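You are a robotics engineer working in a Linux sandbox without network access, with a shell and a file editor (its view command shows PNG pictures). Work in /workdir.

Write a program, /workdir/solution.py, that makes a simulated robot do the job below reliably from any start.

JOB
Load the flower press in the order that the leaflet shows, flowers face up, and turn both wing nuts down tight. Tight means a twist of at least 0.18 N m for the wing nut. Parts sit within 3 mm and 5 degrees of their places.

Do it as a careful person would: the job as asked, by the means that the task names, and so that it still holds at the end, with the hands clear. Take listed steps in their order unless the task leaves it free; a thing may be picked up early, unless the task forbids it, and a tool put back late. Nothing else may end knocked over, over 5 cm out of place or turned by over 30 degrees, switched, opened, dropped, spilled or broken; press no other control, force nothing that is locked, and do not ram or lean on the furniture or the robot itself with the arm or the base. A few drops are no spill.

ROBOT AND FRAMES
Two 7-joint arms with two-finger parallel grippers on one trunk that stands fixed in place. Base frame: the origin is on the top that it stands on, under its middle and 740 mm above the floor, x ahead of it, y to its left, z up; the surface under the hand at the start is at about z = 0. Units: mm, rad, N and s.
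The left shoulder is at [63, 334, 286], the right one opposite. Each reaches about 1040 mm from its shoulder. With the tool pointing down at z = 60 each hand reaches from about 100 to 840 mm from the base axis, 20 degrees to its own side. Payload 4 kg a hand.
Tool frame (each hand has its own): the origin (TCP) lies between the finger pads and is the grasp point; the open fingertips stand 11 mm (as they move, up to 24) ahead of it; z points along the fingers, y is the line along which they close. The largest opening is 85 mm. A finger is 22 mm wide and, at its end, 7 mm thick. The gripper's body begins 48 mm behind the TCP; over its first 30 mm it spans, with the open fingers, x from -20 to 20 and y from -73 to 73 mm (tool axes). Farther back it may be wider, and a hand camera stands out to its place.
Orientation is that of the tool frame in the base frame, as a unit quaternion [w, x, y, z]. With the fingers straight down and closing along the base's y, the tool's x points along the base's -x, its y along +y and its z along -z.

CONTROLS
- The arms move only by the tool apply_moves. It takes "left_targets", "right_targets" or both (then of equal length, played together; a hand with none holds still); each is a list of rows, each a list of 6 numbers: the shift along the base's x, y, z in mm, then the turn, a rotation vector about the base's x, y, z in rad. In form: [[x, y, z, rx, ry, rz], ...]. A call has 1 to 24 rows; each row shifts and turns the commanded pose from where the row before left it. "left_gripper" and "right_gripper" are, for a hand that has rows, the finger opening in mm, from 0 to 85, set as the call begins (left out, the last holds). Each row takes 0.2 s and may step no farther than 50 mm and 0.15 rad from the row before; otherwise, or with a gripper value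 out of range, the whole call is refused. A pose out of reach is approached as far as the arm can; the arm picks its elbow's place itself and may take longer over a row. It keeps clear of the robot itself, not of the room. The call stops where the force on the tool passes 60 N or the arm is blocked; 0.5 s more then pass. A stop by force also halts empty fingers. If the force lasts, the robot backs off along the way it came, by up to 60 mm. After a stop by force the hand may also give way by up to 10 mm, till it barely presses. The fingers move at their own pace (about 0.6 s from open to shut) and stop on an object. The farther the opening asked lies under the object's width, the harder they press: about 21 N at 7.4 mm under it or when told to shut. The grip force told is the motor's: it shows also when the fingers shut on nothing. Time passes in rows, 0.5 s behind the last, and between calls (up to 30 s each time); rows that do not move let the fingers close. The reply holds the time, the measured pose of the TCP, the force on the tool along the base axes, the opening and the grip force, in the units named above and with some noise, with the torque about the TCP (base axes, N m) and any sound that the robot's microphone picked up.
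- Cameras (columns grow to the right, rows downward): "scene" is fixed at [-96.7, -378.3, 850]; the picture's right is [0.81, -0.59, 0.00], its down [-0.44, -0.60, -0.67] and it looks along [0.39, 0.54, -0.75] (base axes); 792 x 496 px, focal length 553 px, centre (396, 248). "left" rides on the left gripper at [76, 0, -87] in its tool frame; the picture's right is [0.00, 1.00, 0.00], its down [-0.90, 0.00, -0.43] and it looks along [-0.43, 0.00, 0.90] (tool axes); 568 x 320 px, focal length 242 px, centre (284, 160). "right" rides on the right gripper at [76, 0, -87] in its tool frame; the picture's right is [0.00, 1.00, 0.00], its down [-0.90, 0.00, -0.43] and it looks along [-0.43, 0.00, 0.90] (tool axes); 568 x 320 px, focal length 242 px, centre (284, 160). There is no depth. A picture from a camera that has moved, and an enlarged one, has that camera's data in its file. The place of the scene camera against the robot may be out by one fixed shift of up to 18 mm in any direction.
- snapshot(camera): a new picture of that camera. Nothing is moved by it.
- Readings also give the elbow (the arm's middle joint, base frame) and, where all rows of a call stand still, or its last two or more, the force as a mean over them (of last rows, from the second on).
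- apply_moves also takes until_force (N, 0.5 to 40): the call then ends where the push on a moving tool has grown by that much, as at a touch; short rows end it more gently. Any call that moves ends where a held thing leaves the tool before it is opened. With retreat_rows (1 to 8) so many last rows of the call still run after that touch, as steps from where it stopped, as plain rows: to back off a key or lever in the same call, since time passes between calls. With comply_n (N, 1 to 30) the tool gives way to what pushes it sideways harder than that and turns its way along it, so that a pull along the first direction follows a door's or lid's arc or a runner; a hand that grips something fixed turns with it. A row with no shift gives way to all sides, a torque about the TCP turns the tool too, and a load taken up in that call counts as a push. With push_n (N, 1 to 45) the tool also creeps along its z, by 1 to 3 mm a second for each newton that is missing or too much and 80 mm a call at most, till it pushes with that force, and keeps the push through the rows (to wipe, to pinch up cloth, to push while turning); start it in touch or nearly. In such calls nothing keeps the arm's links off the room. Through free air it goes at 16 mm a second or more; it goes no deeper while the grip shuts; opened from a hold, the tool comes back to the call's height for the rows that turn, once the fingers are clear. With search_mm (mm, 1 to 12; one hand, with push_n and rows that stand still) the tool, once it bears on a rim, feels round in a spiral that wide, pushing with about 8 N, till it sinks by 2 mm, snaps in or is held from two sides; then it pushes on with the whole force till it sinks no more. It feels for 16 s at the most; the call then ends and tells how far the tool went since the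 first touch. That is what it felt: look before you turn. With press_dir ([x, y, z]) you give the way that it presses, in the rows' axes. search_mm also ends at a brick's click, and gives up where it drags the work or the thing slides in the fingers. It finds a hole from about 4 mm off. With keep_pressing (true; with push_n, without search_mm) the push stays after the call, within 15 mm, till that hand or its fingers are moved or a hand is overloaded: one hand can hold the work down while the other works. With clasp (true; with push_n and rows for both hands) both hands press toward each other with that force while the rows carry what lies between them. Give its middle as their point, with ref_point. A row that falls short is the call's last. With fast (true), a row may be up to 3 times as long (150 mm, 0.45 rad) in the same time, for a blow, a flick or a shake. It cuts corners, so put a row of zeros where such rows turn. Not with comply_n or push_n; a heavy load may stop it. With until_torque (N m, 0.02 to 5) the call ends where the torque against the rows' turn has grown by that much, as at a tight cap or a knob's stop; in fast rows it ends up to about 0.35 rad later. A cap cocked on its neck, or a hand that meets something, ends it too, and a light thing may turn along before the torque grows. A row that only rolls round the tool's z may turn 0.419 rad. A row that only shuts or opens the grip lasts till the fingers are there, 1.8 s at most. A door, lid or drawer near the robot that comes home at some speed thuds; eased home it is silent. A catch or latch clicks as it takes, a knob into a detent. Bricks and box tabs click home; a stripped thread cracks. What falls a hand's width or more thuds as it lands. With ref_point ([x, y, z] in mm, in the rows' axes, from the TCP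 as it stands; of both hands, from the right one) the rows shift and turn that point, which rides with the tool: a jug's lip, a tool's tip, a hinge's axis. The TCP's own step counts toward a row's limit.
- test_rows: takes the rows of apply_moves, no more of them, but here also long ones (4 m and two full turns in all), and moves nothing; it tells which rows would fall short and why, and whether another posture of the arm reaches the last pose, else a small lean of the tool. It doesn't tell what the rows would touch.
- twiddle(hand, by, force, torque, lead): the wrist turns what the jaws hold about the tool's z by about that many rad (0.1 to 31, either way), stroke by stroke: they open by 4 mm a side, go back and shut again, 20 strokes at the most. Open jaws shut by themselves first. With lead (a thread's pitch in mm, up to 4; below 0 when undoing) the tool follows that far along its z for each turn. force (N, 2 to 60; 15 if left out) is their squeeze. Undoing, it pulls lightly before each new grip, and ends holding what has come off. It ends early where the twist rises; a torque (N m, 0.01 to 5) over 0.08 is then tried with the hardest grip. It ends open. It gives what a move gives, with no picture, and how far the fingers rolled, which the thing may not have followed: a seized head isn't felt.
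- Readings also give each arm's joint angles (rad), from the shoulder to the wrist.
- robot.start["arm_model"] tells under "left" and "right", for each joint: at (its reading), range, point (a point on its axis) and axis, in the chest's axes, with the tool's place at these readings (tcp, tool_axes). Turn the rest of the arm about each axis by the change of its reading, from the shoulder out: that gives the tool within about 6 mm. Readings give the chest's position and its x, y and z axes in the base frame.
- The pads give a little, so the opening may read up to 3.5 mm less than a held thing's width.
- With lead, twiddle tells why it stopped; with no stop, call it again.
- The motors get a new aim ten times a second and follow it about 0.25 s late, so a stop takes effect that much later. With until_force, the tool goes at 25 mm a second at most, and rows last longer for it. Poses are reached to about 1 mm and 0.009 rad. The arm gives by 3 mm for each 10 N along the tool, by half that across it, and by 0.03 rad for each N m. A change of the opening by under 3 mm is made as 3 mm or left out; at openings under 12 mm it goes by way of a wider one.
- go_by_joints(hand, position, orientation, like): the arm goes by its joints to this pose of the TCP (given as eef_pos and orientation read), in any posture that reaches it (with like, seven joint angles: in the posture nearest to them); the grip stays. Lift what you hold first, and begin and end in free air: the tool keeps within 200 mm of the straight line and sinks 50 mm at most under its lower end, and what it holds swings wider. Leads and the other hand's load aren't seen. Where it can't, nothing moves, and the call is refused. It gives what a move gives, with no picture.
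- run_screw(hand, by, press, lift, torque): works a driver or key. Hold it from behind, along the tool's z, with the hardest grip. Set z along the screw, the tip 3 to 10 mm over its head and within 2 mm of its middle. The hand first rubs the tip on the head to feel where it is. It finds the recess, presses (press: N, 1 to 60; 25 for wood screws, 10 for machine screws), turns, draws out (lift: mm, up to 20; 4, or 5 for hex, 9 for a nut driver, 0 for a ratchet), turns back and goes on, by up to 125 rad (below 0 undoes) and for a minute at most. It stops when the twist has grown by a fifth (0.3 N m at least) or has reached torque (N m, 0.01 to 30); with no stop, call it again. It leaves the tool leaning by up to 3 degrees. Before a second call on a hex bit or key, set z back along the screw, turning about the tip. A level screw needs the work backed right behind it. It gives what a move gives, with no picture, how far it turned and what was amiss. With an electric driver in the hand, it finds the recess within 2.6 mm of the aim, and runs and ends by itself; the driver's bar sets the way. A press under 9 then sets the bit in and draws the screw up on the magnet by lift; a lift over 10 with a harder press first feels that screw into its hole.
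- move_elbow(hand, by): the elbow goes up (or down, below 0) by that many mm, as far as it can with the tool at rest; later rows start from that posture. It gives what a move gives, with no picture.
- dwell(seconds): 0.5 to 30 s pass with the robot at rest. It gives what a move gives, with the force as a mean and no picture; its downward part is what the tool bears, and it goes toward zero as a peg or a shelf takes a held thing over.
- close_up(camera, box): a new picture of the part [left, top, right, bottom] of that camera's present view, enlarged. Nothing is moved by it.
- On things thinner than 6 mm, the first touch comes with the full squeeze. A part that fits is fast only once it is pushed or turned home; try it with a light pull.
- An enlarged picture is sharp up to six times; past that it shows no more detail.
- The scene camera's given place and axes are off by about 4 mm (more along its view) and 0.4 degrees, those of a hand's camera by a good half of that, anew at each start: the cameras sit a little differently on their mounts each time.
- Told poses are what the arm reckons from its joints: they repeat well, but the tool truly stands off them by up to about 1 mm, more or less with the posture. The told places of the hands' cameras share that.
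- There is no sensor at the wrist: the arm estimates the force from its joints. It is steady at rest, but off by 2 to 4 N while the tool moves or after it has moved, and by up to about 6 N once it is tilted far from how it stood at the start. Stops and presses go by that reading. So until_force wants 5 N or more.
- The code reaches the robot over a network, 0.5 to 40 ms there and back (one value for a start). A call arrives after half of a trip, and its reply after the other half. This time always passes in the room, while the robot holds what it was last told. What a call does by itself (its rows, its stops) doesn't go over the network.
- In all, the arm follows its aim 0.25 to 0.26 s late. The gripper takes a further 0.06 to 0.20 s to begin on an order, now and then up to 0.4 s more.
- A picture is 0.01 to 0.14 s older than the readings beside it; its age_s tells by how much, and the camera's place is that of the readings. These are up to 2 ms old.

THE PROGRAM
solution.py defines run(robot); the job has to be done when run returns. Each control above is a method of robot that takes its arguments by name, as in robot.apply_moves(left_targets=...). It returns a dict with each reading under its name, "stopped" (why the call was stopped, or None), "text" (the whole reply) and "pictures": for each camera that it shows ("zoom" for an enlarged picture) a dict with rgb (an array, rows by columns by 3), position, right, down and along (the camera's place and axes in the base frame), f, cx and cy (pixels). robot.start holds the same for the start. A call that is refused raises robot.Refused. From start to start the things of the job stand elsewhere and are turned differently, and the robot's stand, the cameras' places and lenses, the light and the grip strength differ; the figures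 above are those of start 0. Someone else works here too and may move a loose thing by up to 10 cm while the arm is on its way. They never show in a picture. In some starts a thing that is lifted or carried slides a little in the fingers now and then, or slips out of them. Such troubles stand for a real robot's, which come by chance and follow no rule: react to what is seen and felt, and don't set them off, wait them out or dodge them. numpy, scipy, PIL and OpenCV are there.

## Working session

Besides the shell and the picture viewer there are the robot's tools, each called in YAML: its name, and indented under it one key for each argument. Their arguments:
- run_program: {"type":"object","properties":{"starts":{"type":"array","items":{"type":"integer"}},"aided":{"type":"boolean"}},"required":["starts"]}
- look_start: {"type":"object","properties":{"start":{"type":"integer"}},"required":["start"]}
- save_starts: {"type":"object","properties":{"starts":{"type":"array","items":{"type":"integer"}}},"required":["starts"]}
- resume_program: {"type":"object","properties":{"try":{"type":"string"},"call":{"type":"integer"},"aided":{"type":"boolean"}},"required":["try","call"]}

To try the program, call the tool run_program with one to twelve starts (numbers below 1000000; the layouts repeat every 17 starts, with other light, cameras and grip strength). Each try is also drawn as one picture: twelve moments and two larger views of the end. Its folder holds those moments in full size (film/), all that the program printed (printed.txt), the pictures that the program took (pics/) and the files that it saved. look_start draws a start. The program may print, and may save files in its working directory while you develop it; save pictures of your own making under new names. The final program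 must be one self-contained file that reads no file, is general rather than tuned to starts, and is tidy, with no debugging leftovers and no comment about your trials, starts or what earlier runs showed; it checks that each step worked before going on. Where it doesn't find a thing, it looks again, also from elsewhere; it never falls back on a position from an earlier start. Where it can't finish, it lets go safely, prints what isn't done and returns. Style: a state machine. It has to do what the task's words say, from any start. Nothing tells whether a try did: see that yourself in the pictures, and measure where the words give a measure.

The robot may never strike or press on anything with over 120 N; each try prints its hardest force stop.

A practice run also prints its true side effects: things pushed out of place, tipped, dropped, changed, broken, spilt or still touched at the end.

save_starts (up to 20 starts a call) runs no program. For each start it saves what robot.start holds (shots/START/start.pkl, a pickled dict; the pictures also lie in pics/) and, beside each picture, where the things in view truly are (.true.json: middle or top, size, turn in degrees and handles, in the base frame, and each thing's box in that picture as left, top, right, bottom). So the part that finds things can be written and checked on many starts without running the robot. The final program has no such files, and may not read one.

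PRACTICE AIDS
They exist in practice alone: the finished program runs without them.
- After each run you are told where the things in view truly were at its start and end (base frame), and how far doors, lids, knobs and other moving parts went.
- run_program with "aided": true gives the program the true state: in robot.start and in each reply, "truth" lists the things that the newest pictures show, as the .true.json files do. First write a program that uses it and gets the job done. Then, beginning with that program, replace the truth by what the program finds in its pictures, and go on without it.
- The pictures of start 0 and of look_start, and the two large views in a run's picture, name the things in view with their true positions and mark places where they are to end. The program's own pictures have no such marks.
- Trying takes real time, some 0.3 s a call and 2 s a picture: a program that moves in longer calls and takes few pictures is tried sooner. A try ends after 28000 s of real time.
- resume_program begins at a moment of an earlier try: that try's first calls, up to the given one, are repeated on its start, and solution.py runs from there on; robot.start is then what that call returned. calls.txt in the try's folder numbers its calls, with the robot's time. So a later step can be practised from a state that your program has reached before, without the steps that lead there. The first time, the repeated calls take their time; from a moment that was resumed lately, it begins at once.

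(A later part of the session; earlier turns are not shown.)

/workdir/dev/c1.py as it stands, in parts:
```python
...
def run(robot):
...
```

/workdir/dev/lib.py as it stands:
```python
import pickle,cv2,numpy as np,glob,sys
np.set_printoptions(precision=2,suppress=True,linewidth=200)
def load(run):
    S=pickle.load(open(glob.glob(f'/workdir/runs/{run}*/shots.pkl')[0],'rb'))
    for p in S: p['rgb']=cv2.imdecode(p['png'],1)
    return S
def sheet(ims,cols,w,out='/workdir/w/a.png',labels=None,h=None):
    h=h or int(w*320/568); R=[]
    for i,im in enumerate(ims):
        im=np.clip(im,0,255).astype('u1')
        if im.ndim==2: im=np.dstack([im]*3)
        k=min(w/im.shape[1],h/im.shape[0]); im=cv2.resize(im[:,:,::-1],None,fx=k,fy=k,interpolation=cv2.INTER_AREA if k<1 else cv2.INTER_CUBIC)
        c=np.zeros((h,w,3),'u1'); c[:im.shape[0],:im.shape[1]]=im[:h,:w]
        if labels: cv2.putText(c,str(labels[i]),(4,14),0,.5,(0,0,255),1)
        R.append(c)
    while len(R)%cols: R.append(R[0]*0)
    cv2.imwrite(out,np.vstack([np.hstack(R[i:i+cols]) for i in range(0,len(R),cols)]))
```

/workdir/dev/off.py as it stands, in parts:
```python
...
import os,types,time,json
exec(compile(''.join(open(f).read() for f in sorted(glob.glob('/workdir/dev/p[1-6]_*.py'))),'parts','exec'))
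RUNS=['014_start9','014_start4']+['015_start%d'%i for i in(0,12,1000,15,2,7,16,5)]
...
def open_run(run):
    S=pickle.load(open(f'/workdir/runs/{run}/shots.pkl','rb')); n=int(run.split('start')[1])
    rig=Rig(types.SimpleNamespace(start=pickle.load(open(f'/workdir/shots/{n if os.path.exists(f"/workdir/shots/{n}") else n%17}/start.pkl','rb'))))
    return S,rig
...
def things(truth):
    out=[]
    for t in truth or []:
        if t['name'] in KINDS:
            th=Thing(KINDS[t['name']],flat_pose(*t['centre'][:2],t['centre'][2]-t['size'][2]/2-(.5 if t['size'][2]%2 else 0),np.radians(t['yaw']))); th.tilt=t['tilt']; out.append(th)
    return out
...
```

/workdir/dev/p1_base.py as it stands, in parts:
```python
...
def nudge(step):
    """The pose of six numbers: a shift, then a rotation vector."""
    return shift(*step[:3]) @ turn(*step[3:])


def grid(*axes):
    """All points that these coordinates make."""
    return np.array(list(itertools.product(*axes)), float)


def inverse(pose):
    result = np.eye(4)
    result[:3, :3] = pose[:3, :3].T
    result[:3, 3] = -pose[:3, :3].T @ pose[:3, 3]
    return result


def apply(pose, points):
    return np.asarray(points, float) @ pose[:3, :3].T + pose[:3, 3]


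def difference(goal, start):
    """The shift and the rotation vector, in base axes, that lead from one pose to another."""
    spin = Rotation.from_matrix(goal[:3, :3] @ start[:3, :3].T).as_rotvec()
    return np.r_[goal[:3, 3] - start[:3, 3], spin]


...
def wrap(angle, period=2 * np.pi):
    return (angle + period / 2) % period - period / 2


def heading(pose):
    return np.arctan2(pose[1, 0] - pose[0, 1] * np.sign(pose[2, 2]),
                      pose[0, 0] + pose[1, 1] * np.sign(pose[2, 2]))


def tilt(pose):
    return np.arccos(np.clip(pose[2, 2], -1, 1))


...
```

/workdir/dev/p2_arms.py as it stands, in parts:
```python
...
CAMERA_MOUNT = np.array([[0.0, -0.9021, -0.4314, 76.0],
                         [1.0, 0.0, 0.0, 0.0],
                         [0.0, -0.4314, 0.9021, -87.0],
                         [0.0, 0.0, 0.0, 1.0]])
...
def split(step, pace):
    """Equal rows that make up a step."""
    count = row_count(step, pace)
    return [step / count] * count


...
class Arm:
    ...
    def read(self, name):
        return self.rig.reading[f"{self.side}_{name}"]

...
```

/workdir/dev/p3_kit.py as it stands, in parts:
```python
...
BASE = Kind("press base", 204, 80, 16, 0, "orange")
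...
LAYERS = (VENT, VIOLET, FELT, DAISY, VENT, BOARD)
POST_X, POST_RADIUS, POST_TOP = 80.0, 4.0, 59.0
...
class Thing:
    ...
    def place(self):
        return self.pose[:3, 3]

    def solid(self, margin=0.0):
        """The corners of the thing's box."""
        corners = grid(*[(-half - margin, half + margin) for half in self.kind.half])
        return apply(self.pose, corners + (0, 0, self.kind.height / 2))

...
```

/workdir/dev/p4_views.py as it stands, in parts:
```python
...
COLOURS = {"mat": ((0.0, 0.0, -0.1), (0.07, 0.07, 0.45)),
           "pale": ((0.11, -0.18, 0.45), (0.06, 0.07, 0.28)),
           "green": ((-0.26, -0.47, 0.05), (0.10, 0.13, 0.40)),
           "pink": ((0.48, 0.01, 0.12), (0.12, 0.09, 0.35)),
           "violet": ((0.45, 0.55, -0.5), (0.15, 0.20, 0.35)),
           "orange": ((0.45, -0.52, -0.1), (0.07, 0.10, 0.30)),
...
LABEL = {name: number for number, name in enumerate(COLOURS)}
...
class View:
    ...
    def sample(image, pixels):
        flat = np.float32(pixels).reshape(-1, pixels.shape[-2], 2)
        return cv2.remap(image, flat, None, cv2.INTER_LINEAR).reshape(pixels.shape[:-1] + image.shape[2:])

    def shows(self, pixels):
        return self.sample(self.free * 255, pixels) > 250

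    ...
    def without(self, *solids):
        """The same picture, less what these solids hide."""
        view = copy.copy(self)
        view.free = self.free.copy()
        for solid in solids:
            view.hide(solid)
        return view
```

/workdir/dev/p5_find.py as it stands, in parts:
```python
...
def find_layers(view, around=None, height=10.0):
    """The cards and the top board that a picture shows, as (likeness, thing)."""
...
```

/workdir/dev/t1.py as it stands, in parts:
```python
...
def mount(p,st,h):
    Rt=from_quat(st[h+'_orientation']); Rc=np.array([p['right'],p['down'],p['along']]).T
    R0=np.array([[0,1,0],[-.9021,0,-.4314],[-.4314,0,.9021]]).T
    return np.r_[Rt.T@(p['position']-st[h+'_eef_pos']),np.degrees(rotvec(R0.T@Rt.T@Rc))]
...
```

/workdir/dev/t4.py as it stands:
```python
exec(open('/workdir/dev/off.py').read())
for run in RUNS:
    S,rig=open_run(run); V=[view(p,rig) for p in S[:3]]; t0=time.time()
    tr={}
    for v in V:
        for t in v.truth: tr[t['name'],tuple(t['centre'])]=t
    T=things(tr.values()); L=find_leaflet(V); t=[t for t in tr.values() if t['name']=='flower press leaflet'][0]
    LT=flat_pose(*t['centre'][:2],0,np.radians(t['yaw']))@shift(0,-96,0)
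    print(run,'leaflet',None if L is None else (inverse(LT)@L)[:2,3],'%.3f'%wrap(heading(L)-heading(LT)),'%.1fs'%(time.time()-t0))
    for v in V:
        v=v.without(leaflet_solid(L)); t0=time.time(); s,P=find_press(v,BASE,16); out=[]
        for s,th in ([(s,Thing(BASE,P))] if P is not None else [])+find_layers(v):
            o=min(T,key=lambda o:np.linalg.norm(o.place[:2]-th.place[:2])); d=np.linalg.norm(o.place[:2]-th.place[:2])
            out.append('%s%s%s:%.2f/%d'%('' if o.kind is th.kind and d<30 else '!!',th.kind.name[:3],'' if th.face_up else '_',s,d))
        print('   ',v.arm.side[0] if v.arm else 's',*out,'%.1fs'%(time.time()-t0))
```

```bash
cd /workdir && cat >> dev/off.py <<'E'
def layout_truth(n):
    tr={}
    for f in sorted(glob.glob(f'/workdir/shots/{n%17}/pics/*.true.json')):
        for t in json.load(open(f))['things']: tr[t['name'],tuple(t['centre'])]=t
    return list(tr.values())
E
python3 - <<'E'
s=open('/workdir/dev/t4.py').read()
s=s.replace("    tr={}\n","    tr=dict(enumerate(layout_truth(int(run.split('start')[1]))))\n")
open('/workdir/dev/t4.py','w').write(s)
E
python3 dev/t4.py
```

```text
014_start9 leaflet [-3.81  3.02] -0.021 0.3s
    l pre:1.00/5 ven:1.00/0 vio:1.00/0 fel:1.00/1 !!top:0.70/14 !!top_:0.49/35 0.5s
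    r pre:0.96/1 ven:1.00/2 dai:1.00/1 top:0.96/4 !!top_:0.70/7 0.3s
    s !!pre:0.60/28 ven:1.00/22 ven:1.00/28 vio:0.92/21 fel:1.00/20 dai:0.81/27 !!top_:0.75/38 0.7s
014_start4 leaflet [2.35 0.17] -0.011 0.5s
    l pre:0.98/0 ven:1.00/5 vio:1.00/6 fel:1.00/5 !!top_:0.62/10 0.8s
    r pre:0.94/4 ven:1.00/1 vio:0.82/3 dai:1.00/1 top:0.96/0 !!top_:0.70/11 0.5s
    s pre:1.00/9 ven:1.00/6 ven:1.00/11 vio:1.00/6 fel:1.00/6 dai:0.98/10 top:0.96/9 !!top_:0.76/22 0.8s
015_start0 leaflet [-0.47  5.09] -0.026 0.4s
    l pre:0.92/10 ven:1.00/1 vio:0.96/0 ven:0.82/7 fel:1.00/1 dai:0.65/18 !!dai_:0.52/53 !!top_:0.71/22 0.4s
    r pre:0.91/5 ven:1.00/6 !!ven:0.63/275 !!ven:0.63/287 dai:1.00/5 top:1.00/5 !!top_:0.79/8 0.4s
    s pre:0.94/4 ven:1.00/10 vio:1.00/9 fel:1.00/9 !!top_:0.78/16 0.4s
015_start12 leaflet [-7.37  8.29] -0.021 0.4s
    l pre:1.00/14 ven:1.00/4 vio:0.98/6 ven:0.71/12 fel:1.00/4 dai:0.77/17 !!top_:0.70/22 0.4s
    r pre:0.98/2 ven:1.00/1 !!ven:0.65/309 !!ven:0.60/219 dai:1.00/1 top:1.00/5 !!top_:0.70/7 0.5s
    s pre:1.00/10 ven:1.00/9 ven:1.00/13 vio:0.96/14 fel:1.00/13 dai:1.00/10 top:1.00/9 !!top_:0.73/6 0.5s
015_start1000 leaflet [ 2.49 -1.26] -0.001 0.3s
    l pre:1.00/3 ven:1.00/7 vio:0.98/7 fel:1.00/6 !!top:0.70/7 !!top:0.51/54 0.4s
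    r pre:0.81/8 ven:1.00/1 !!ven:0.64/336 !!ven:0.63/394 dai:1.00/3 top:0.92/1 !!top_:0.80/5 0.5s
    s pre:0.98/7 ven:1.00/7 ven:1.00/4 vio:1.00/8 fel:1.00/8 dai:1.00/4 top:0.94/5 !!top_:0.72/1 0.6s
015_start15 leaflet [ 9.5  -0.83] -0.014 0.4s
    l pre:0.82/9 ven:1.00/6 vio:0.98/8 fel:1.00/5 dai:0.77/8 !!top_:0.74/11 !!top_:0.52/54 0.4s
    r pre:0.87/7 ven:1.00/2 !!ven:0.65/378 !!ven:0.62/304 !!ven:0.60/313 dai:0.98/3 top:0.96/3 !!top_:0.76/11 0.4s
    s pre:1.00/5 ven:1.00/4 vio:1.00/7 ven:1.00/6 fel:1.00/4 dai:0.98/6 top:0.94/5 !!top_:0.73/14 0.7s
015_start2 leaflet [-1.7  -0.11] -0.001 0.4s
    l pre:0.98/6 ven:1.00/1 vio:0.98/2 ven:0.77/3 fel:1.00/1 dai:0.88/7 !!top:0.70/12 !!top:0.49/30 0.4s
    r pre:0.85/3 ven:1.00/4 !!ven:0.67/362 !!ven:0.60/360 !!ven:0.60/355 dai:0.98/5 top:1.00/1 !!top_:0.85/6 0.4s
    s ven:1.00/6 vio:0.96/6 ven:0.88/9 fel:1.00/6 dai:0.98/6 0.4s
015_start7 leaflet [-1.66  0.56] -0.013 0.4s
    l pre:1.00/7 ven:1.00/4 vio:0.98/3 fel:1.00/3 !!top_:0.70/13 0.4s
    r pre:0.96/1 ven:1.00/3 dai:1.00/2 top:1.00/1 !!top_:0.69/7 0.4s
    s pre:1.00/4 ven:1.00/3 ven:1.00/6 vio:1.00/7 fel:1.00/6 dai:0.98/3 top:1.00/7 !!top_:0.73/6 0.5s
015_start16 leaflet [-2.46 -6.85] 0.003 0.5s
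    l pre:0.98/8 ven:1.00/2 vio:1.00/0 ven:0.77/8 fel:1.00/2 dai:0.77/14 !!top_:0.70/15 !!top_:0.52/41 0.4s
    r pre:1.00/5 ven:1.00/3 !!ven:0.65/350 !!ven:0.60/345 !!ven:0.60/337 dai:1.00/3 top:0.92/8 !!top_:0.65/14 0.5s
    s pre:1.00/5 ven:1.00/5 ven:1.00/5 vio:1.00/5 fel:1.00/4 dai:0.98/6 top:0.94/4 !!top_:0.73/14 0.7s
015_start5 leaflet [6.67 1.47] -0.018 0.4s
    l pre:1.00/4 ven:1.00/6 vio:0.98/7 fel:1.00/6 dai:0.69/7 !!dai_:0.54/37 !!top_:0.70/9 !!top_:0.46/34 0.4s
    r pre:0.96/2 ven:1.00/2 !!ven:0.63/264 dai:0.98/2 top:1.00/2 !!top_:0.61/9 0.4s
    s pre:0.98/4 ven:1.00/2 ven:1.00/9 vio:1.00/2 fel:1.00/4 dai:0.98/8 top:1.00/8 !!top_:0.73/13 0.5s
```

```bash
cd /workdir && cat > dev/p5b_fit.py <<'E'


# ---------------------------------------------------------------------------------------------
# Measuring poses by edges
# ---------------------------------------------------------------------------------------------

# How far a pose may be off its first guess: the shift and the turn, in the part's own axes.
ON_TABLE = (10, 10, 0.3, 0.001, 0.001, 0.1)
ANYHOW = (10, 10, 8, 0.12, 0.12, 0.1)
IN_HAND = (8, 1.5, 3, 0.01, 0.1, 0.02)
MOUNT_SPREAD = (3, 3, 3, 0.005, 0.005, 0.005)


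@dataclass
class Outline:
    """Points of a part's upper edges, the outward normals there, and the height of the walls below."""
    points: np.ndarray
    normals: np.ndarray
    wall: float
    colour: str


def circle(count):
    angles = (np.arange(count) + 0.5) * 2 * np.pi / count
    return np.c_[np.cos(angles), np.sin(angles), np.zeros(count)]


def outline_of(kind):
    length, width, _ = kind.half
    points, normals = [], []
    for side in (-1, 1):
        along = grid(np.linspace(4 - length, length - 4, 48), (side * width,), (kind.height,))
        across = grid((side * length,), np.linspace(3 - width, width - 3, 24), (kind.height,))
        points += [along, across]
        normals += [np.tile((0, side, 0), (len(along), 1)), np.tile((side, 0, 0), (len(across), 1))]
        if kind.hole:
            points.append(circle(20) * kind.hole + (side * POST_X, 0, kind.height))
            normals.append(-circle(20))
    return Outline(np.vstack(points), np.vstack(normals), kind.height, kind.colour)


def trace(view, outline, pose, camera, reach):
    """Find an outline's edges within some mm of where they are expected.

    Returns how many of its points the picture covers, and for those with an edge: the points,
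    the edge's pixels, its normals in the picture and its uncertainty in pixels.
    """
    def project(points):
        return view.project(apply(pose, points), camera)

    eye = apply(inverse(pose), camera[:3, 3])
    wall_shows = np.sum((eye - outline.points) * outline.normals, axis=1) > 0
    wall = np.linalg.norm(project(outline.points) - project(outline.points - (0, 0, outline.wall)), axis=1)
    points = outline.points - np.outer(wall_shows, (0, 0, outline.wall))
    pixels = project(points)
    across = (project(points + np.cross(outline.normals, (0, 0, 1))) - pixels)[:, ::-1] * (1, -1)
    across /= np.linalg.norm(across, axis=1, keepdims=True) + 1e-9
    across *= np.sign(np.sum(across * (project(points + outline.normals) - pixels), axis=1, keepdims=True))
    wall *= wall_shows * np.abs(np.sum(across * (pixels - project(outline.points)), axis=1)) / (wall + 1e-9)

    span = max(2.0, reach * view.focal / np.median(np.linalg.norm(eye - points, axis=1)))
    offsets = np.arange(-np.ceil(span) - 3, np.ceil(span) + 3.1, 0.5)
    lines = pixels[:, None] + across[:, None] * offsets[:, None]
    covered = view.shows(lines)[:, np.abs(offsets) <= 3].all(axis=1)
    colour = sum(view.sample(view.rgb, lines + across[:, None, ::-1] * (side, -side)) for side in (-1, 0, 1)) / 3
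    tones = view.sample(view.tones, lines)
    contrast = np.where(wall[:, None] > 1.5, 150 * np.linalg.norm(tones[:, 4:, :2] - tones[:, :-4, :2], axis=2),
                        np.linalg.norm(colour[:, 4:] - colour[:, :-4], axis=2))
    middle, spread = np.array(COLOURS[outline.colour])
    own = np.exp(-np.sum(((tones - middle) / spread)[..., :2] ** 2, axis=2) / 12)
    own = np.maximum(own, view.sample(np.float32(view.labels == LABEL[outline.colour]), lines))
    merit = (np.sqrt(contrast[:, 4:-4]) * np.minimum(own[:, :-12], own[:, 1:-11] + 0.3) * view.shows(lines)[:, 6:-6]
             * np.exp(-0.5 * (offsets[6:-6] / span) ** 2))
    peaks = (contrast[:, 4:-4] >= contrast[:, 3:-5]) & (contrast[:, 4:-4] > contrast[:, 5:-3])
    best = np.argmax(merit * peaks, axis=1)
    rows = np.arange(len(points))
    found = covered & ((merit * peaks)[rows, best] > 1.8)
    before, peak, after = (contrast[rows, best + 4 + step] for step in (-1, 0, 1))
    offset = offsets[best + 6] + 0.25 * (after - before) / np.maximum(2 * peak - before - after, 1e-6)
    doubt = 0.35 + np.minimum(wall, 2.5) * 0.5 + 4 / np.maximum(peak, 1)
    return covered.sum(), (points[found], (pixels + across * offset[:, None])[found], across[found], doubt[found])


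@dataclass
class Fit:
    pose: np.ndarray
    support: float
    doubt: np.ndarray
    mount: np.ndarray = None

    @property
    def sound(self):
        return self.support > 0.55 and self.doubt[:2].max() < 0.6


def fit_edges(views, outline, guess, spread, reach=8.0, calibrate=False):
    """The pose that best explains the edges in some pictures; on request also the camera's mount."""
    spread = np.r_[spread, MOUNT_SPREAD if calibrate else ()]
    state = np.zeros(len(spread))

    def cameras(state):
        return [view.pose @ nudge(state[6:]) if calibrate else view.pose for view in views]

    def misses(state, edges):
        pose = guess @ nudge(state[:6])
        return np.concatenate([np.sum((view.project(apply(pose, points), camera) - pixels) * across, axis=1) / doubt
                               for view, camera, (points, pixels, across, doubt) in zip(views, cameras(state), edges)])

    for stage in (reach, reach / 2, 2.0, 1.0):
        covered, edges = zip(*[trace(view, outline, guess @ nudge(state[:6]), camera, stage)
                               for view, camera in zip(views, cameras(state))])
        for tolerance in (4 * stage, 2 * stage, max(stage, 1.5), max(stage / 2, 1.5)):
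            miss = misses(state, edges)
            slopes = np.transpose([(misses(state + step * 1e-3, edges) - miss) / 1e-3 for step in np.diag(spread)])
            weights = 0.25 / (1 + (miss / tolerance) ** 2) ** 2
            firmness = slopes.T @ (slopes * weights[:, None]) + np.eye(len(spread))
            state -= spread * np.linalg.solve(firmness, slopes.T @ (weights * miss) + state / spread)
    support = np.sum(np.abs(misses(state, edges)) < 2) / max(sum(covered), 40)
    doubt = spread * np.sqrt(np.diag(np.linalg.inv(firmness)))
    return Fit(guess @ nudge(state[:6]), support, doubt[:6], views[0].arm.mount @ nudge(state[6:]) if calibrate else None)
E
sed -i 's#p\[1-6\]_\*.py#p[1-6]*_*.py#' dev/off.py
cat >> dev/off.py <<'E'
def drawfit(v,outline,pose,k=3):
    im=cv2.resize(v.rgb,None,fx=k,fy=k,interpolation=cv2.INTER_CUBIC).clip(0,255).astype('u1'); n,(P,U,A,D)=trace(v,outline,pose,v.pose,1.0)
    for u in v.project(apply(pose,outline.points)): cv2.circle(im,tuple(np.int32((u+.5)*k)),1,(0,0,255),-1)
    m=np.sum((v.project(apply(pose,P))-U)*A,1)/D
    for u,mm in zip(U,m): cv2.circle(im,tuple(np.int32((u+.5)*k)),2,(0,255,0) if abs(mm)<2 else (255,0,0),-1)
    return im
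def calibrate(S,rig,verbose=False):
    for h,a in rig.arms.items():
        V=[view(p,rig) for p in S if p['tag']=='calib' and p['cam']==h]
        if not V: continue
        T=[t for v in V for t in things(v.truth)]; b=[t for t in T if t.kind is BASE][0]; top=max([t.place[2]+t.kind.height for t in T if np.linalg.norm(t.place[:2]-b.place[:2])<8])
        if top>17: V=[v.without(apply(b.pose,grid((-95,95),(-27,27),(16,top)))) if 0 else v for v in V]
        t0=time.time(); F=fit_edges(V,outline_of(BASE),b.pose,ON_TABLE,calibrate=True); a.mount=F.mount
        if verbose: print(h,'top',top,'sup %.2f'%F.support,'base',difference(F.pose,b.pose)*[1,1,1,57,57,57],'mount',difference(F.mount,CAMERA_MOUNT)*[1,1,1,1e3,1e3,1e3],'single',np.array([(inverse(F.pose)@fit_edges([v],outline_of(BASE),F.pose,(10,10,5,.001,.001,.1)).pose)[:3,3] for v in V]).T.round(1).tolist(),'%.1fs'%(time.time()-t0))
E
python3 - <<'E'
exec(open('dev/off.py').read())
for run in RUNS:
    S,rig=open_run(run); print(run); calibrate(S,rig,True)
E
```

```text
014_start9
left top 24.0 sup 0.88 base [-0.32  0.53  0.02  0.01  0.   -0.18] mount [-1.83 -2.13  2.58 -3.53 -0.96  0.37] single [[-0.2, -0.1, 0.1, -0.0], [-0.0, -0.3, -0.0, 0.3], [-0.9, -0.4, 0.2, -0.5]] 0.1s
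right top 16.0 sup 0.97 base [-0.39 -1.   -0.   -0.01  0.01 -0.05] mount [-1.01 -0.74 -0.87 -0.16  5.49  0.15] single [[0.1, -0.1, 0.0, -0.1], [0.1, -0.2, 0.1, 0.1], [0.0, -0.1, 0.0, -0.3]] 0.1s
014_start4
right top 16.0 sup 0.98 base [-0.55 -0.46 -0.03  0.01  0.02  0.28] mount [ 0.61  2.09 -4.01  4.3   1.28 -0.05] single [[-0.1, 0.1, 0.0, -0.0], [0.1, -0.2, 0.0, -0.3], [0.4, 0.2, -0.2, -0.1]] 0.1s
015_start0
left top 20.0 sup 0.91 base [-0.56  0.01 -0.04  0.01  0.01 -0.32] mount [ 0.75 -0.57 -3.93  2.18  0.67  0.21] single [[-0.1, -0.0, 0.1, 0.1], [0.1, -0.1, -0.0, 0.1], [-0.3, 0.3, 0.3, -0.2]] 0.1s
right top 16.0 sup 0.97 base [-0.55  0.39  0.03  0.02  0.01 -0.63] mount [-2.18  1.57  2.2  -6.23  3.48 -0.15] single [[-0.1, 0.1, 0.0, -0.2], [0.1, 0.1, -0.0, -0.2], [0.3, -0.2, 0.1, -0.3]] 0.1s
015_start12
left top 24.0 sup 0.86 base [ 1.61 -0.11  0.   -0.01 -0.01 -0.01] mount [-2.33 -1.86 -0.64 -1.76 -0.59  0.77] single [[-0.1, -0.0, 0.1, -0.2], [-0.1, 0.0, -0.1, 0.6], [0.0, -0.2, -0.0, -0.7]] 0.1s
right top 16.0 sup 0.97 base [-0.03  0.66 -0.04 -0.   -0.01  0.04] mount [ 0.41  2.   -4.41  5.18  1.2  -0.22] single [[0.0, 0.1, -0.0, -0.2], [0.0, -0.1, -0.1, 0.3], [0.2, -0.2, 0.0, -0.4]] 0.1s
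015_start1000
left top 24.0 sup 0.87 base [ 0.15 -0.32 -0.02  0.02  0.02  0.15] mount [ 2.73 -0.22 -2.56  0.69  3.19 -0.16] single [[0.0, -0.1, 0.2, -0.6], [0.0, -0.3, 0.1, 0.4], [-0.1, -0.3, 0.1, -1.2]] 0.1s
right top 16.0 sup 0.95 base [ 0.04  1.38 -0.04  0.02  0.01 -0.08] mount [ 2.05 -0.75 -3.92 -2.77 -2.14  0.14] single [[0.4, -0.3, 0.1, -0.2], [0.0, -0.2, 0.1, 0.1], [0.3, -0.3, 0.1, -0.4]] 0.1s
015_start15
left top 24.0 sup 0.93 base [ 0.22 -0.54  0.04 -0.   -0.    0.1 ] mount [ 1.05  1.43  4.04  2.9   1.92 -0.17] single [[0.0, 0.2, -0.1, -0.0], [-0.1, 0.0, 0.3, -0.0], [-0.0, -0.4, -0.3, -0.0]] 0.1s
right top 16.0 sup 0.97 base [-0.42 -0.4  -0.02  0.01  0.   -0.01] mount [ 0.32  2.99 -2.28  0.23  0.69 -0.74] single [[0.0, 0.1, -0.0, -0.1], [0.0, 0.0, -0.1, 0.0], [0.2, -0.1, -0.3, 0.2]] 0.1s
015_start2
left top 24.0 sup 0.87 base [0.38 1.17 0.01 0.01 0.   0.22] mount [ 0.53  0.33  1.18  1.79  0.02 -0.02] single [[-0.0, -0.1, 0.2, -0.5], [-0.0, -0.0, 0.0, 0.3], [-0.4, -0.0, 0.1, -0.8]] 0.1s
right top 16.0 sup 0.96 base [ 0.29  0.55 -0.03  0.02 -0.   -0.01] mount [-0.34  1.84 -2.94 -5.1   1.6  -0.33] single [[0.1, -0.1, -0.1, 0.1], [-0.1, -0.0, -0.0, 0.3], [0.2, -0.2, -0.3, -0.3]] 0.1s
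015_start7
left top 24.0 sup 0.88 base [ 0.09  0.54 -0.03  0.02 -0.   -0.13] mount [ 1.2  -0.16 -2.62  1.01  2.41 -0.07] single [[0.2, -0.3, 0.0, -1.4], [-0.0, 0.2, -0.1, 1.4], [-0.1, 0.0, 0.1, -3.1]] 0.1s
right top 16.0 sup 0.93 base [ 0.02  0.76  0.02 -0.02 -0.01  0.28] mount [-1.04  1.26  1.69 -1.6   3.31  0.1 ] single [[-0.6, 0.1, 0.1, 0.1], [-0.0, 0.3, 0.0, -0.3], [1.8, 0.3, 0.2, 0.1]] 0.1s
015_start16
left top 24.0 sup 0.86 base [-0.06 -0.17 -0.01  0.   -0.    0.15] mount [-1.72 -0.03 -1.18 -1.48 -1.58  0.03] single [[-0.0, -0.2, -0.0, -0.1], [0.0, -0.2, -0.0, 0.2], [0.1, -0.4, 0.6, -0.6]] 0.1s
right top 16.0 sup 0.97 base [-0.29 -0.45 -0.03 -0.01 -0.    0.48] mount [ 0.48 -1.45 -2.96  3.8   3.35  0.21] single [[-0.1, 0.1, -0.0, 0.0], [0.0, -0.1, 0.0, 0.1], [0.3, -0.2, 0.5, -0.3]] 0.1s
015_start5
left top 24.0 sup 0.86 base [-0.37  0.16  0.01  0.    0.01  0.38] mount [ 1.73  0.51  1.1  -3.5   1.83  0.06] single [[0.0, -0.1, 0.1, 0.1], [0.1, -0.4, 0.0, 0.2], [0.4, -0.3, 0.1, -0.6]] 0.1s
right top 16.0 sup 0.96 base [ 0.35  0.17  0.03 -0.01  0.01 -0.34] mount [-3.09  0.27  3.04  2.35  2.83  0.16] single [[-0.1, 0.2, -0.0, -0.0], [0.1, -0.1, -0.0, -0.2], [0.3, 0.0, 0.0, -0.1]] 0.1s
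```

```bash
cd /workdir && cat > dev/t5.py <<'E'
exec(open('/workdir/dev/off.py').read())
rng=np.random.default_rng(0); E1=[];E2=[];E3=[];E4=[]
for run in RUNS:
    S,rig=open_run(run); calibrate(S,rig); z=16
    for n,kind in enumerate(LAYERS):
        V={p['tag'].split()[0]:view(p,rig) for p in S if p['tag'].endswith(' %d'%n) and p['tag'][:3] not in('nut','pos','los')}
        if 'look3' not in V: continue
        near=lambda v:min([t for t in things(v.truth) if t.kind is kind],key=lambda t:np.linalg.norm(t.place-v.tool[:3,3]))
        T=near(V['look3']); sc,G=min([f for f in find_layers(V['look2'],T.place) if f[1].kind is kind],key=lambda f:np.linalg.norm(f[1].place-T.place))
        F=fit_edges([V['look1'],V['look2'],V['look3']],outline_of(kind),G.pose,ANYHOW)
        d=difference(F.pose,T.pose); 
        if T.tilt>1: print(run,n,'tilted',T.tilt,'%.1f'%np.degrees(tilt(F.pose)),'sup %.2f'%F.support,apply(F.pose,(0,0,17))-(T.place+(0,0,17)), F.solid if 0 else Thing(kind,F.pose).solid()[:,2].min().round(1)); continue
        E1.append(np.r_[d[:3],np.degrees(tilt(F.pose)),np.degrees(wrap(heading(F.pose)-heading(T.pose),np.pi)),F.support])
        if F.support<.8 or np.abs(d[:3]).max()>2: print(run,n,'rest',E1[-1])
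        if 'over' not in V or V['over'].arm.opening<0 or not any(t.kind is kind and t.place[2]>60 for t in things(V['over'].truth)): continue
        hold=inverse(F.pose)@V['gripped'].tool; H={}
        for k in('gripped','lifted','beside','over'):
            f=fit_edges([V[k]],outline_of(kind),V[k].tool@inverse(hold),IN_HAND,4.); H[k]=inverse(V[k].tool)@f.pose
            e=difference(hold@H[k],np.eye(4))*[1,1,1,57,57,57]; E2.append(np.r_[e,f.support,(inverse(H[k])[1,3])])
            if np.abs(e[[0,2]]).max()>1.2 or f.support<.7: print(run,n,k,E2[-1])
        E3.append((difference(inverse(H['lifted'])@H['over'],np.eye(4))*[1,1,1,57,57,57]))
        b=[t for t in things(V['over'].truth)+things(V['beside'].truth)+things(V['after'].truth) if t.kind is BASE][0]
        v=V['beside']; held=Thing(kind,v.tool@H['beside']); fb=fit_edges([v.without(held.solid(1))],outline_of(BASE),b.pose,ON_TABLE)
        card=inverse(fb.pose)@V['over'].tool@H['over']; c=[t for t in things(V['over'].truth) if t.kind is kind and t.place[2]>60][0]; ct=inverse(b.pose)@c.pose
        stuck=V['down'].tool[2,3]-V['over'].tool[2,3]>-12
        print(run[4:],n,'sup %.2f'%fb.support,fb.doubt[:2],'holes',apply(card,[(-80,0,0),(80,0,0)])[:,:2].ravel()-np.array([-80,0,80,0])*np.sign(card[0,0]),'truth',ct[:2,3].round(1),'STUCK'*int(stuck)) if stuck or not fb.sound else None
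        E4.append(np.r_[card[:2,3]-ct[:2,3],card[:2,3]])
for n,E in(('rest',E1),('hand',E2),('hand repeat',E3),('align-truth',E4)): print(n,np.mean(E,0),np.std(E,0),np.abs(E).max(0))
E
python3 dev/t5.py
```

```text
014_start9 1 gripped [ 1.27 -1.17 -0.11  0.01 -0.2  -0.05  0.94  0.23]
014_start9 1 lifted [ 1.25 -1.1  -0.26  0.01 -0.22 -0.07  0.96  0.16]
014_start9 1 beside [ 1.22 -1.04 -0.35  0.01 -0.29 -0.1   0.98  0.1 ]
start9 2 sup 1.00 [10.    0.22] holes [-0.71  2.57 -0.71  2.84] truth [-0.6  2.2] STUCK
014_start9 3 beside [-1.2   0.72 -0.55 -0.02  0.37  0.12  1.   -0.11]
start9 3 sup 0.30 [ 0.18 10.  ] holes [-1.76  2.2  -1.76  1.57] truth [-0.6  2.2] STUCK
014_start9 5 tilted 6 6.1 sup 0.93 [-0.87 -0.78  1.19] 0.1
014_start4 1 lifted [-0.25 -0.1  -4.19  0.01  0.56  0.28  0.89 -1.17]
014_start4 1 beside [-0.34 -0.14 -4.49 -0.    0.73  0.21  0.91 -1.13]
014_start4 1 over [-0.53 -0.13 -4.37  0.    0.81  0.2   0.92 -1.14]
start0 0 sup 1.00 [10.    0.25] holes [1.26 1.29 1.27 1.03] truth [-0.   1.4] 
015_start0 4 rest [-0.84 -0.42  2.12  0.42  0.02  0.89]
015_start0 5 tilted 5 4.5 sup 0.93 [0.34 0.94 1.41] 2.2
015_start12 0 gripped [-1.35  0.48 -0.25  0.01 -0.01 -0.19  0.94 -0.77]
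015_start12 0 beside [-1.32  0.08 -0.9   0.01 -0.   -0.27  0.98 -0.37]
015_start12 0 over [-1.37  0.22 -0.58  0.01  0.02 -0.3   0.84 -0.52]
015_start12 1 rest [0.35 0.26 2.15 0.47 0.39 0.86]
015_start12 1 gripped [ 0.92 -0.14 -1.43  0.01  0.31 -0.03  0.94  0.5 ]
015_start12 1 lifted [ 0.91 -0.04 -1.56  0.01  0.23 -0.05  0.94  0.4 ]
015_start12 1 beside [ 0.83  0.   -1.66  0.01  0.21 -0.12  0.94  0.35]
015_start12 1 over [ 0.8  -0.11 -1.41  0.01  0.31 -0.08  0.91  0.47]
start12 2 sup 1.00 [10.    0.22] holes [-0.05 -1.05 -0.05 -1.19] truth [-1.2 -0.8] 
start12 3 sup 1.00 [10.    0.24] holes [-1.37  1.54 -1.37  0.76] truth [0.2 1. ] 
015_start12 5 rest [ 58.03  23.26   8.91   7.73 -10.37   0.66]
015_start1000 0 beside [ 0.74  0.98 -1.28 -0.05 -0.06 -0.1   0.92 -0.73]
015_start1000 0 over [0.87 0.36 1.39 0.2  1.78 0.27 0.88 0.04]
015_start1000 1 beside [ 0.12 -0.46 -1.31  0.02 -0.63 -0.16  0.89 -0.61]
015_start1000 2 over [-0.86 -0.76 -1.6  -0.01 -0.93 -0.33  0.91  0.39]
015_start1000 5 lifted [ 0.61  0.94 -1.94  0.02  0.66  0.15  0.86 -0.69]
015_start1000 5 beside [ 0.56  1.   -1.69  0.    0.37  0.24  0.89 -0.77]
015_start1000 5 over [ 0.67  0.98 -1.47 -0.01  0.34  0.26  0.89 -0.75]
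start1000 5 sup 0.39 [0.14 0.65] holes [-0.84 -1.22 -0.83 -1.46] truth [-1.   0.2] 
015_start15 0 gripped [ 1.38  0.14 -0.35  0.01 -0.22  0.28  0.97 -0.5 ]
015_start15 0 lifted [ 1.8   0.3  -0.98  0.01 -0.28  0.28  0.97 -0.66]
015_start15 0 beside [ 1.56 -0.27 -5.82 -0.   -7.6   0.52  0.99 -0.22]
015_start15 0 over [ 1.58 -0.2  -5.15 -0.02 -6.34  0.55  1.   -0.3 ]
start15 0 sup 1.00 [10.    0.21] holes [1.9  1.16 0.92 1.29] truth [0.1 1.4] 
015_start15 2 lifted [-1.84  0.27  0.02  0.   -1.15 -0.4   0.93  0.43]
015_start15 2 over [-1.74  0.25 -1.28  0.04  0.98 -0.53  0.93  0.4 ]
start15 4 sup 0.70 [0.33 0.23] holes [-0.46  2.55 -0.46  1.42] truth [-0.7  0.8] STUCK
start15 5 sup 0.06 [2.3  5.76] holes [1.04 1.36 1.04 1.28] truth [0.1 1.4] 
start2 0 sup 1.00 [10.    0.22] holes [-0.68 -1.59 -0.69 -1.72] truth [-0.2 -1. ] 
start2 2 sup 1.00 [10.    0.22] holes [-0.72 -0.14 -0.68 -0.61] truth [-0.2 -1. ] 
015_start2 4 beside [ 1.24  0.45 -0.81 -0.09  0.86  0.18  0.93 -0.48]
015_start2 4 over [ 0.95  0.58 -1.57 -0.17  0.12 -0.01  0.95 -0.68]
015_start2 5 tilted 5 4.0 sup 0.94 [0.27 0.02 0.6 ] 1.5
015_start7 0 beside [-0.96 -0.63 -1.24  0.01  0.08 -0.18  0.99  0.42]
015_start7 1 rest [-0.55  0.59  2.4   0.79  0.4   0.83]
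015_start7 1 gripped [ 1.46  0.17 -0.95 -0.    1.01  0.02  0.93 -0.29]
015_start7 1 lifted [ 1.44  0.25 -1.29 -0.01  0.82  0.01  0.93 -0.38]
015_start7 1 beside [ 1.43  0.34 -1.41 -0.    0.9  -0.02  0.96 -0.47]
015_start7 1 over [ 1.35  0.25 -1.1   0.01  0.94 -0.03  0.91 -0.38]
015_start7 2 beside [-0.71 -0.98 -1.32  0.   -0.21 -0.2   0.91  0.39]
015_start7 2 over [-0.62 -1.07 -1.42 -0.   -0.47 -0.27  0.92  0.48]
015_start7 3 rest [ 1.04 -0.56  0.24  0.78  0.21  0.76]
015_start7 5 tilted 8 7.4 sup 0.74 [0.73 0.38 1.28] 1.9
start16 1 sup 1.00 [0.17 0.22] holes [-0.9  -1.49 -0.89 -0.68] truth [-1.1 -0.9] STUCK
015_start16 2 gripped [-1.4   0.07 -0.16  0.   -0.18 -0.16  0.86 -0.04]
015_start16 2 lifted [-1.48 -0.16 -0.4   0.04  0.42 -0.32  0.94  0.21]
015_start16 2 beside [-1.39 -0.07  0.29  0.01 -0.19 -0.23  0.9   0.11]
015_start16 2 over [-0.81 -0.37 -1.5   0.02 -0.59 -0.29  0.94  0.41]
start16 2 sup 1.00 [10.    0.22] holes [ 0.07 -0.57  0.08  0.1 ] truth [-0.1 -1. ] 
015_start16 5 tilted 9 9.7 sup 0.91 [0.19 0.09 1.34] 1.4
start5 0 sup 1.00 [10.    0.22] holes [ 0.44 -1.61  0.43 -0.  ] truth [ 0.8 -1.1] STUCK
015_start5 1 beside [ 0.12 -0.82 -4.53  0.51  4.28  0.41  0.9   0.19]
015_start5 1 over [ 0.21 -0.88 -4.3   0.51  4.44  0.42  0.89  0.26]
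015_start5 2 over [ 0.77 -1.39 -1.48  0.02 -0.56 -0.25  0.92  0.31]
start5 2 sup 1.00 [10.    0.24] holes [-1.28 -0.7  -1.25  1.46] truth [0. 0.] 
015_start5 4 lifted [-0.02 -0.35 -1.74 -0.02 -0.14  0.25  0.88 -0.  ]
015_start5 4 beside [-0.16 -1.02 -1.51  0.   -0.42  0.11  0.95  0.69]
015_start5 5 tilted 5 5.0 sup 0.95 [0.73 0.01 0.62] 1.7
rest [ 0.97  0.56  1.15  0.7  -0.17  0.88] [8.08 3.27 1.23 1.05 1.47 0.04] [58.03 23.26  8.91  7.73 10.37  0.94]
hand [-0.06 -0.22 -0.7   0.01 -0.07 -0.01  0.92 -0.13] [0.79 0.72 0.98 0.09 0.98 0.19 0.04 0.5 ] [1.84 2.62 5.82 0.51 7.6  0.55 1.   1.17]
hand repeat [-0.12 -0.17 -0.16  0.01 -0.05 -0.01] [0.35 0.19 1.04 0.1  1.25 0.12] [0.8  0.55 4.17 0.49 6.05 0.38]
align-truth [-0.07 -0.06 -0.07  0.05] [0.91 0.61 0.96 1.  ] [2.35 1.62 2.16 2.71]
```

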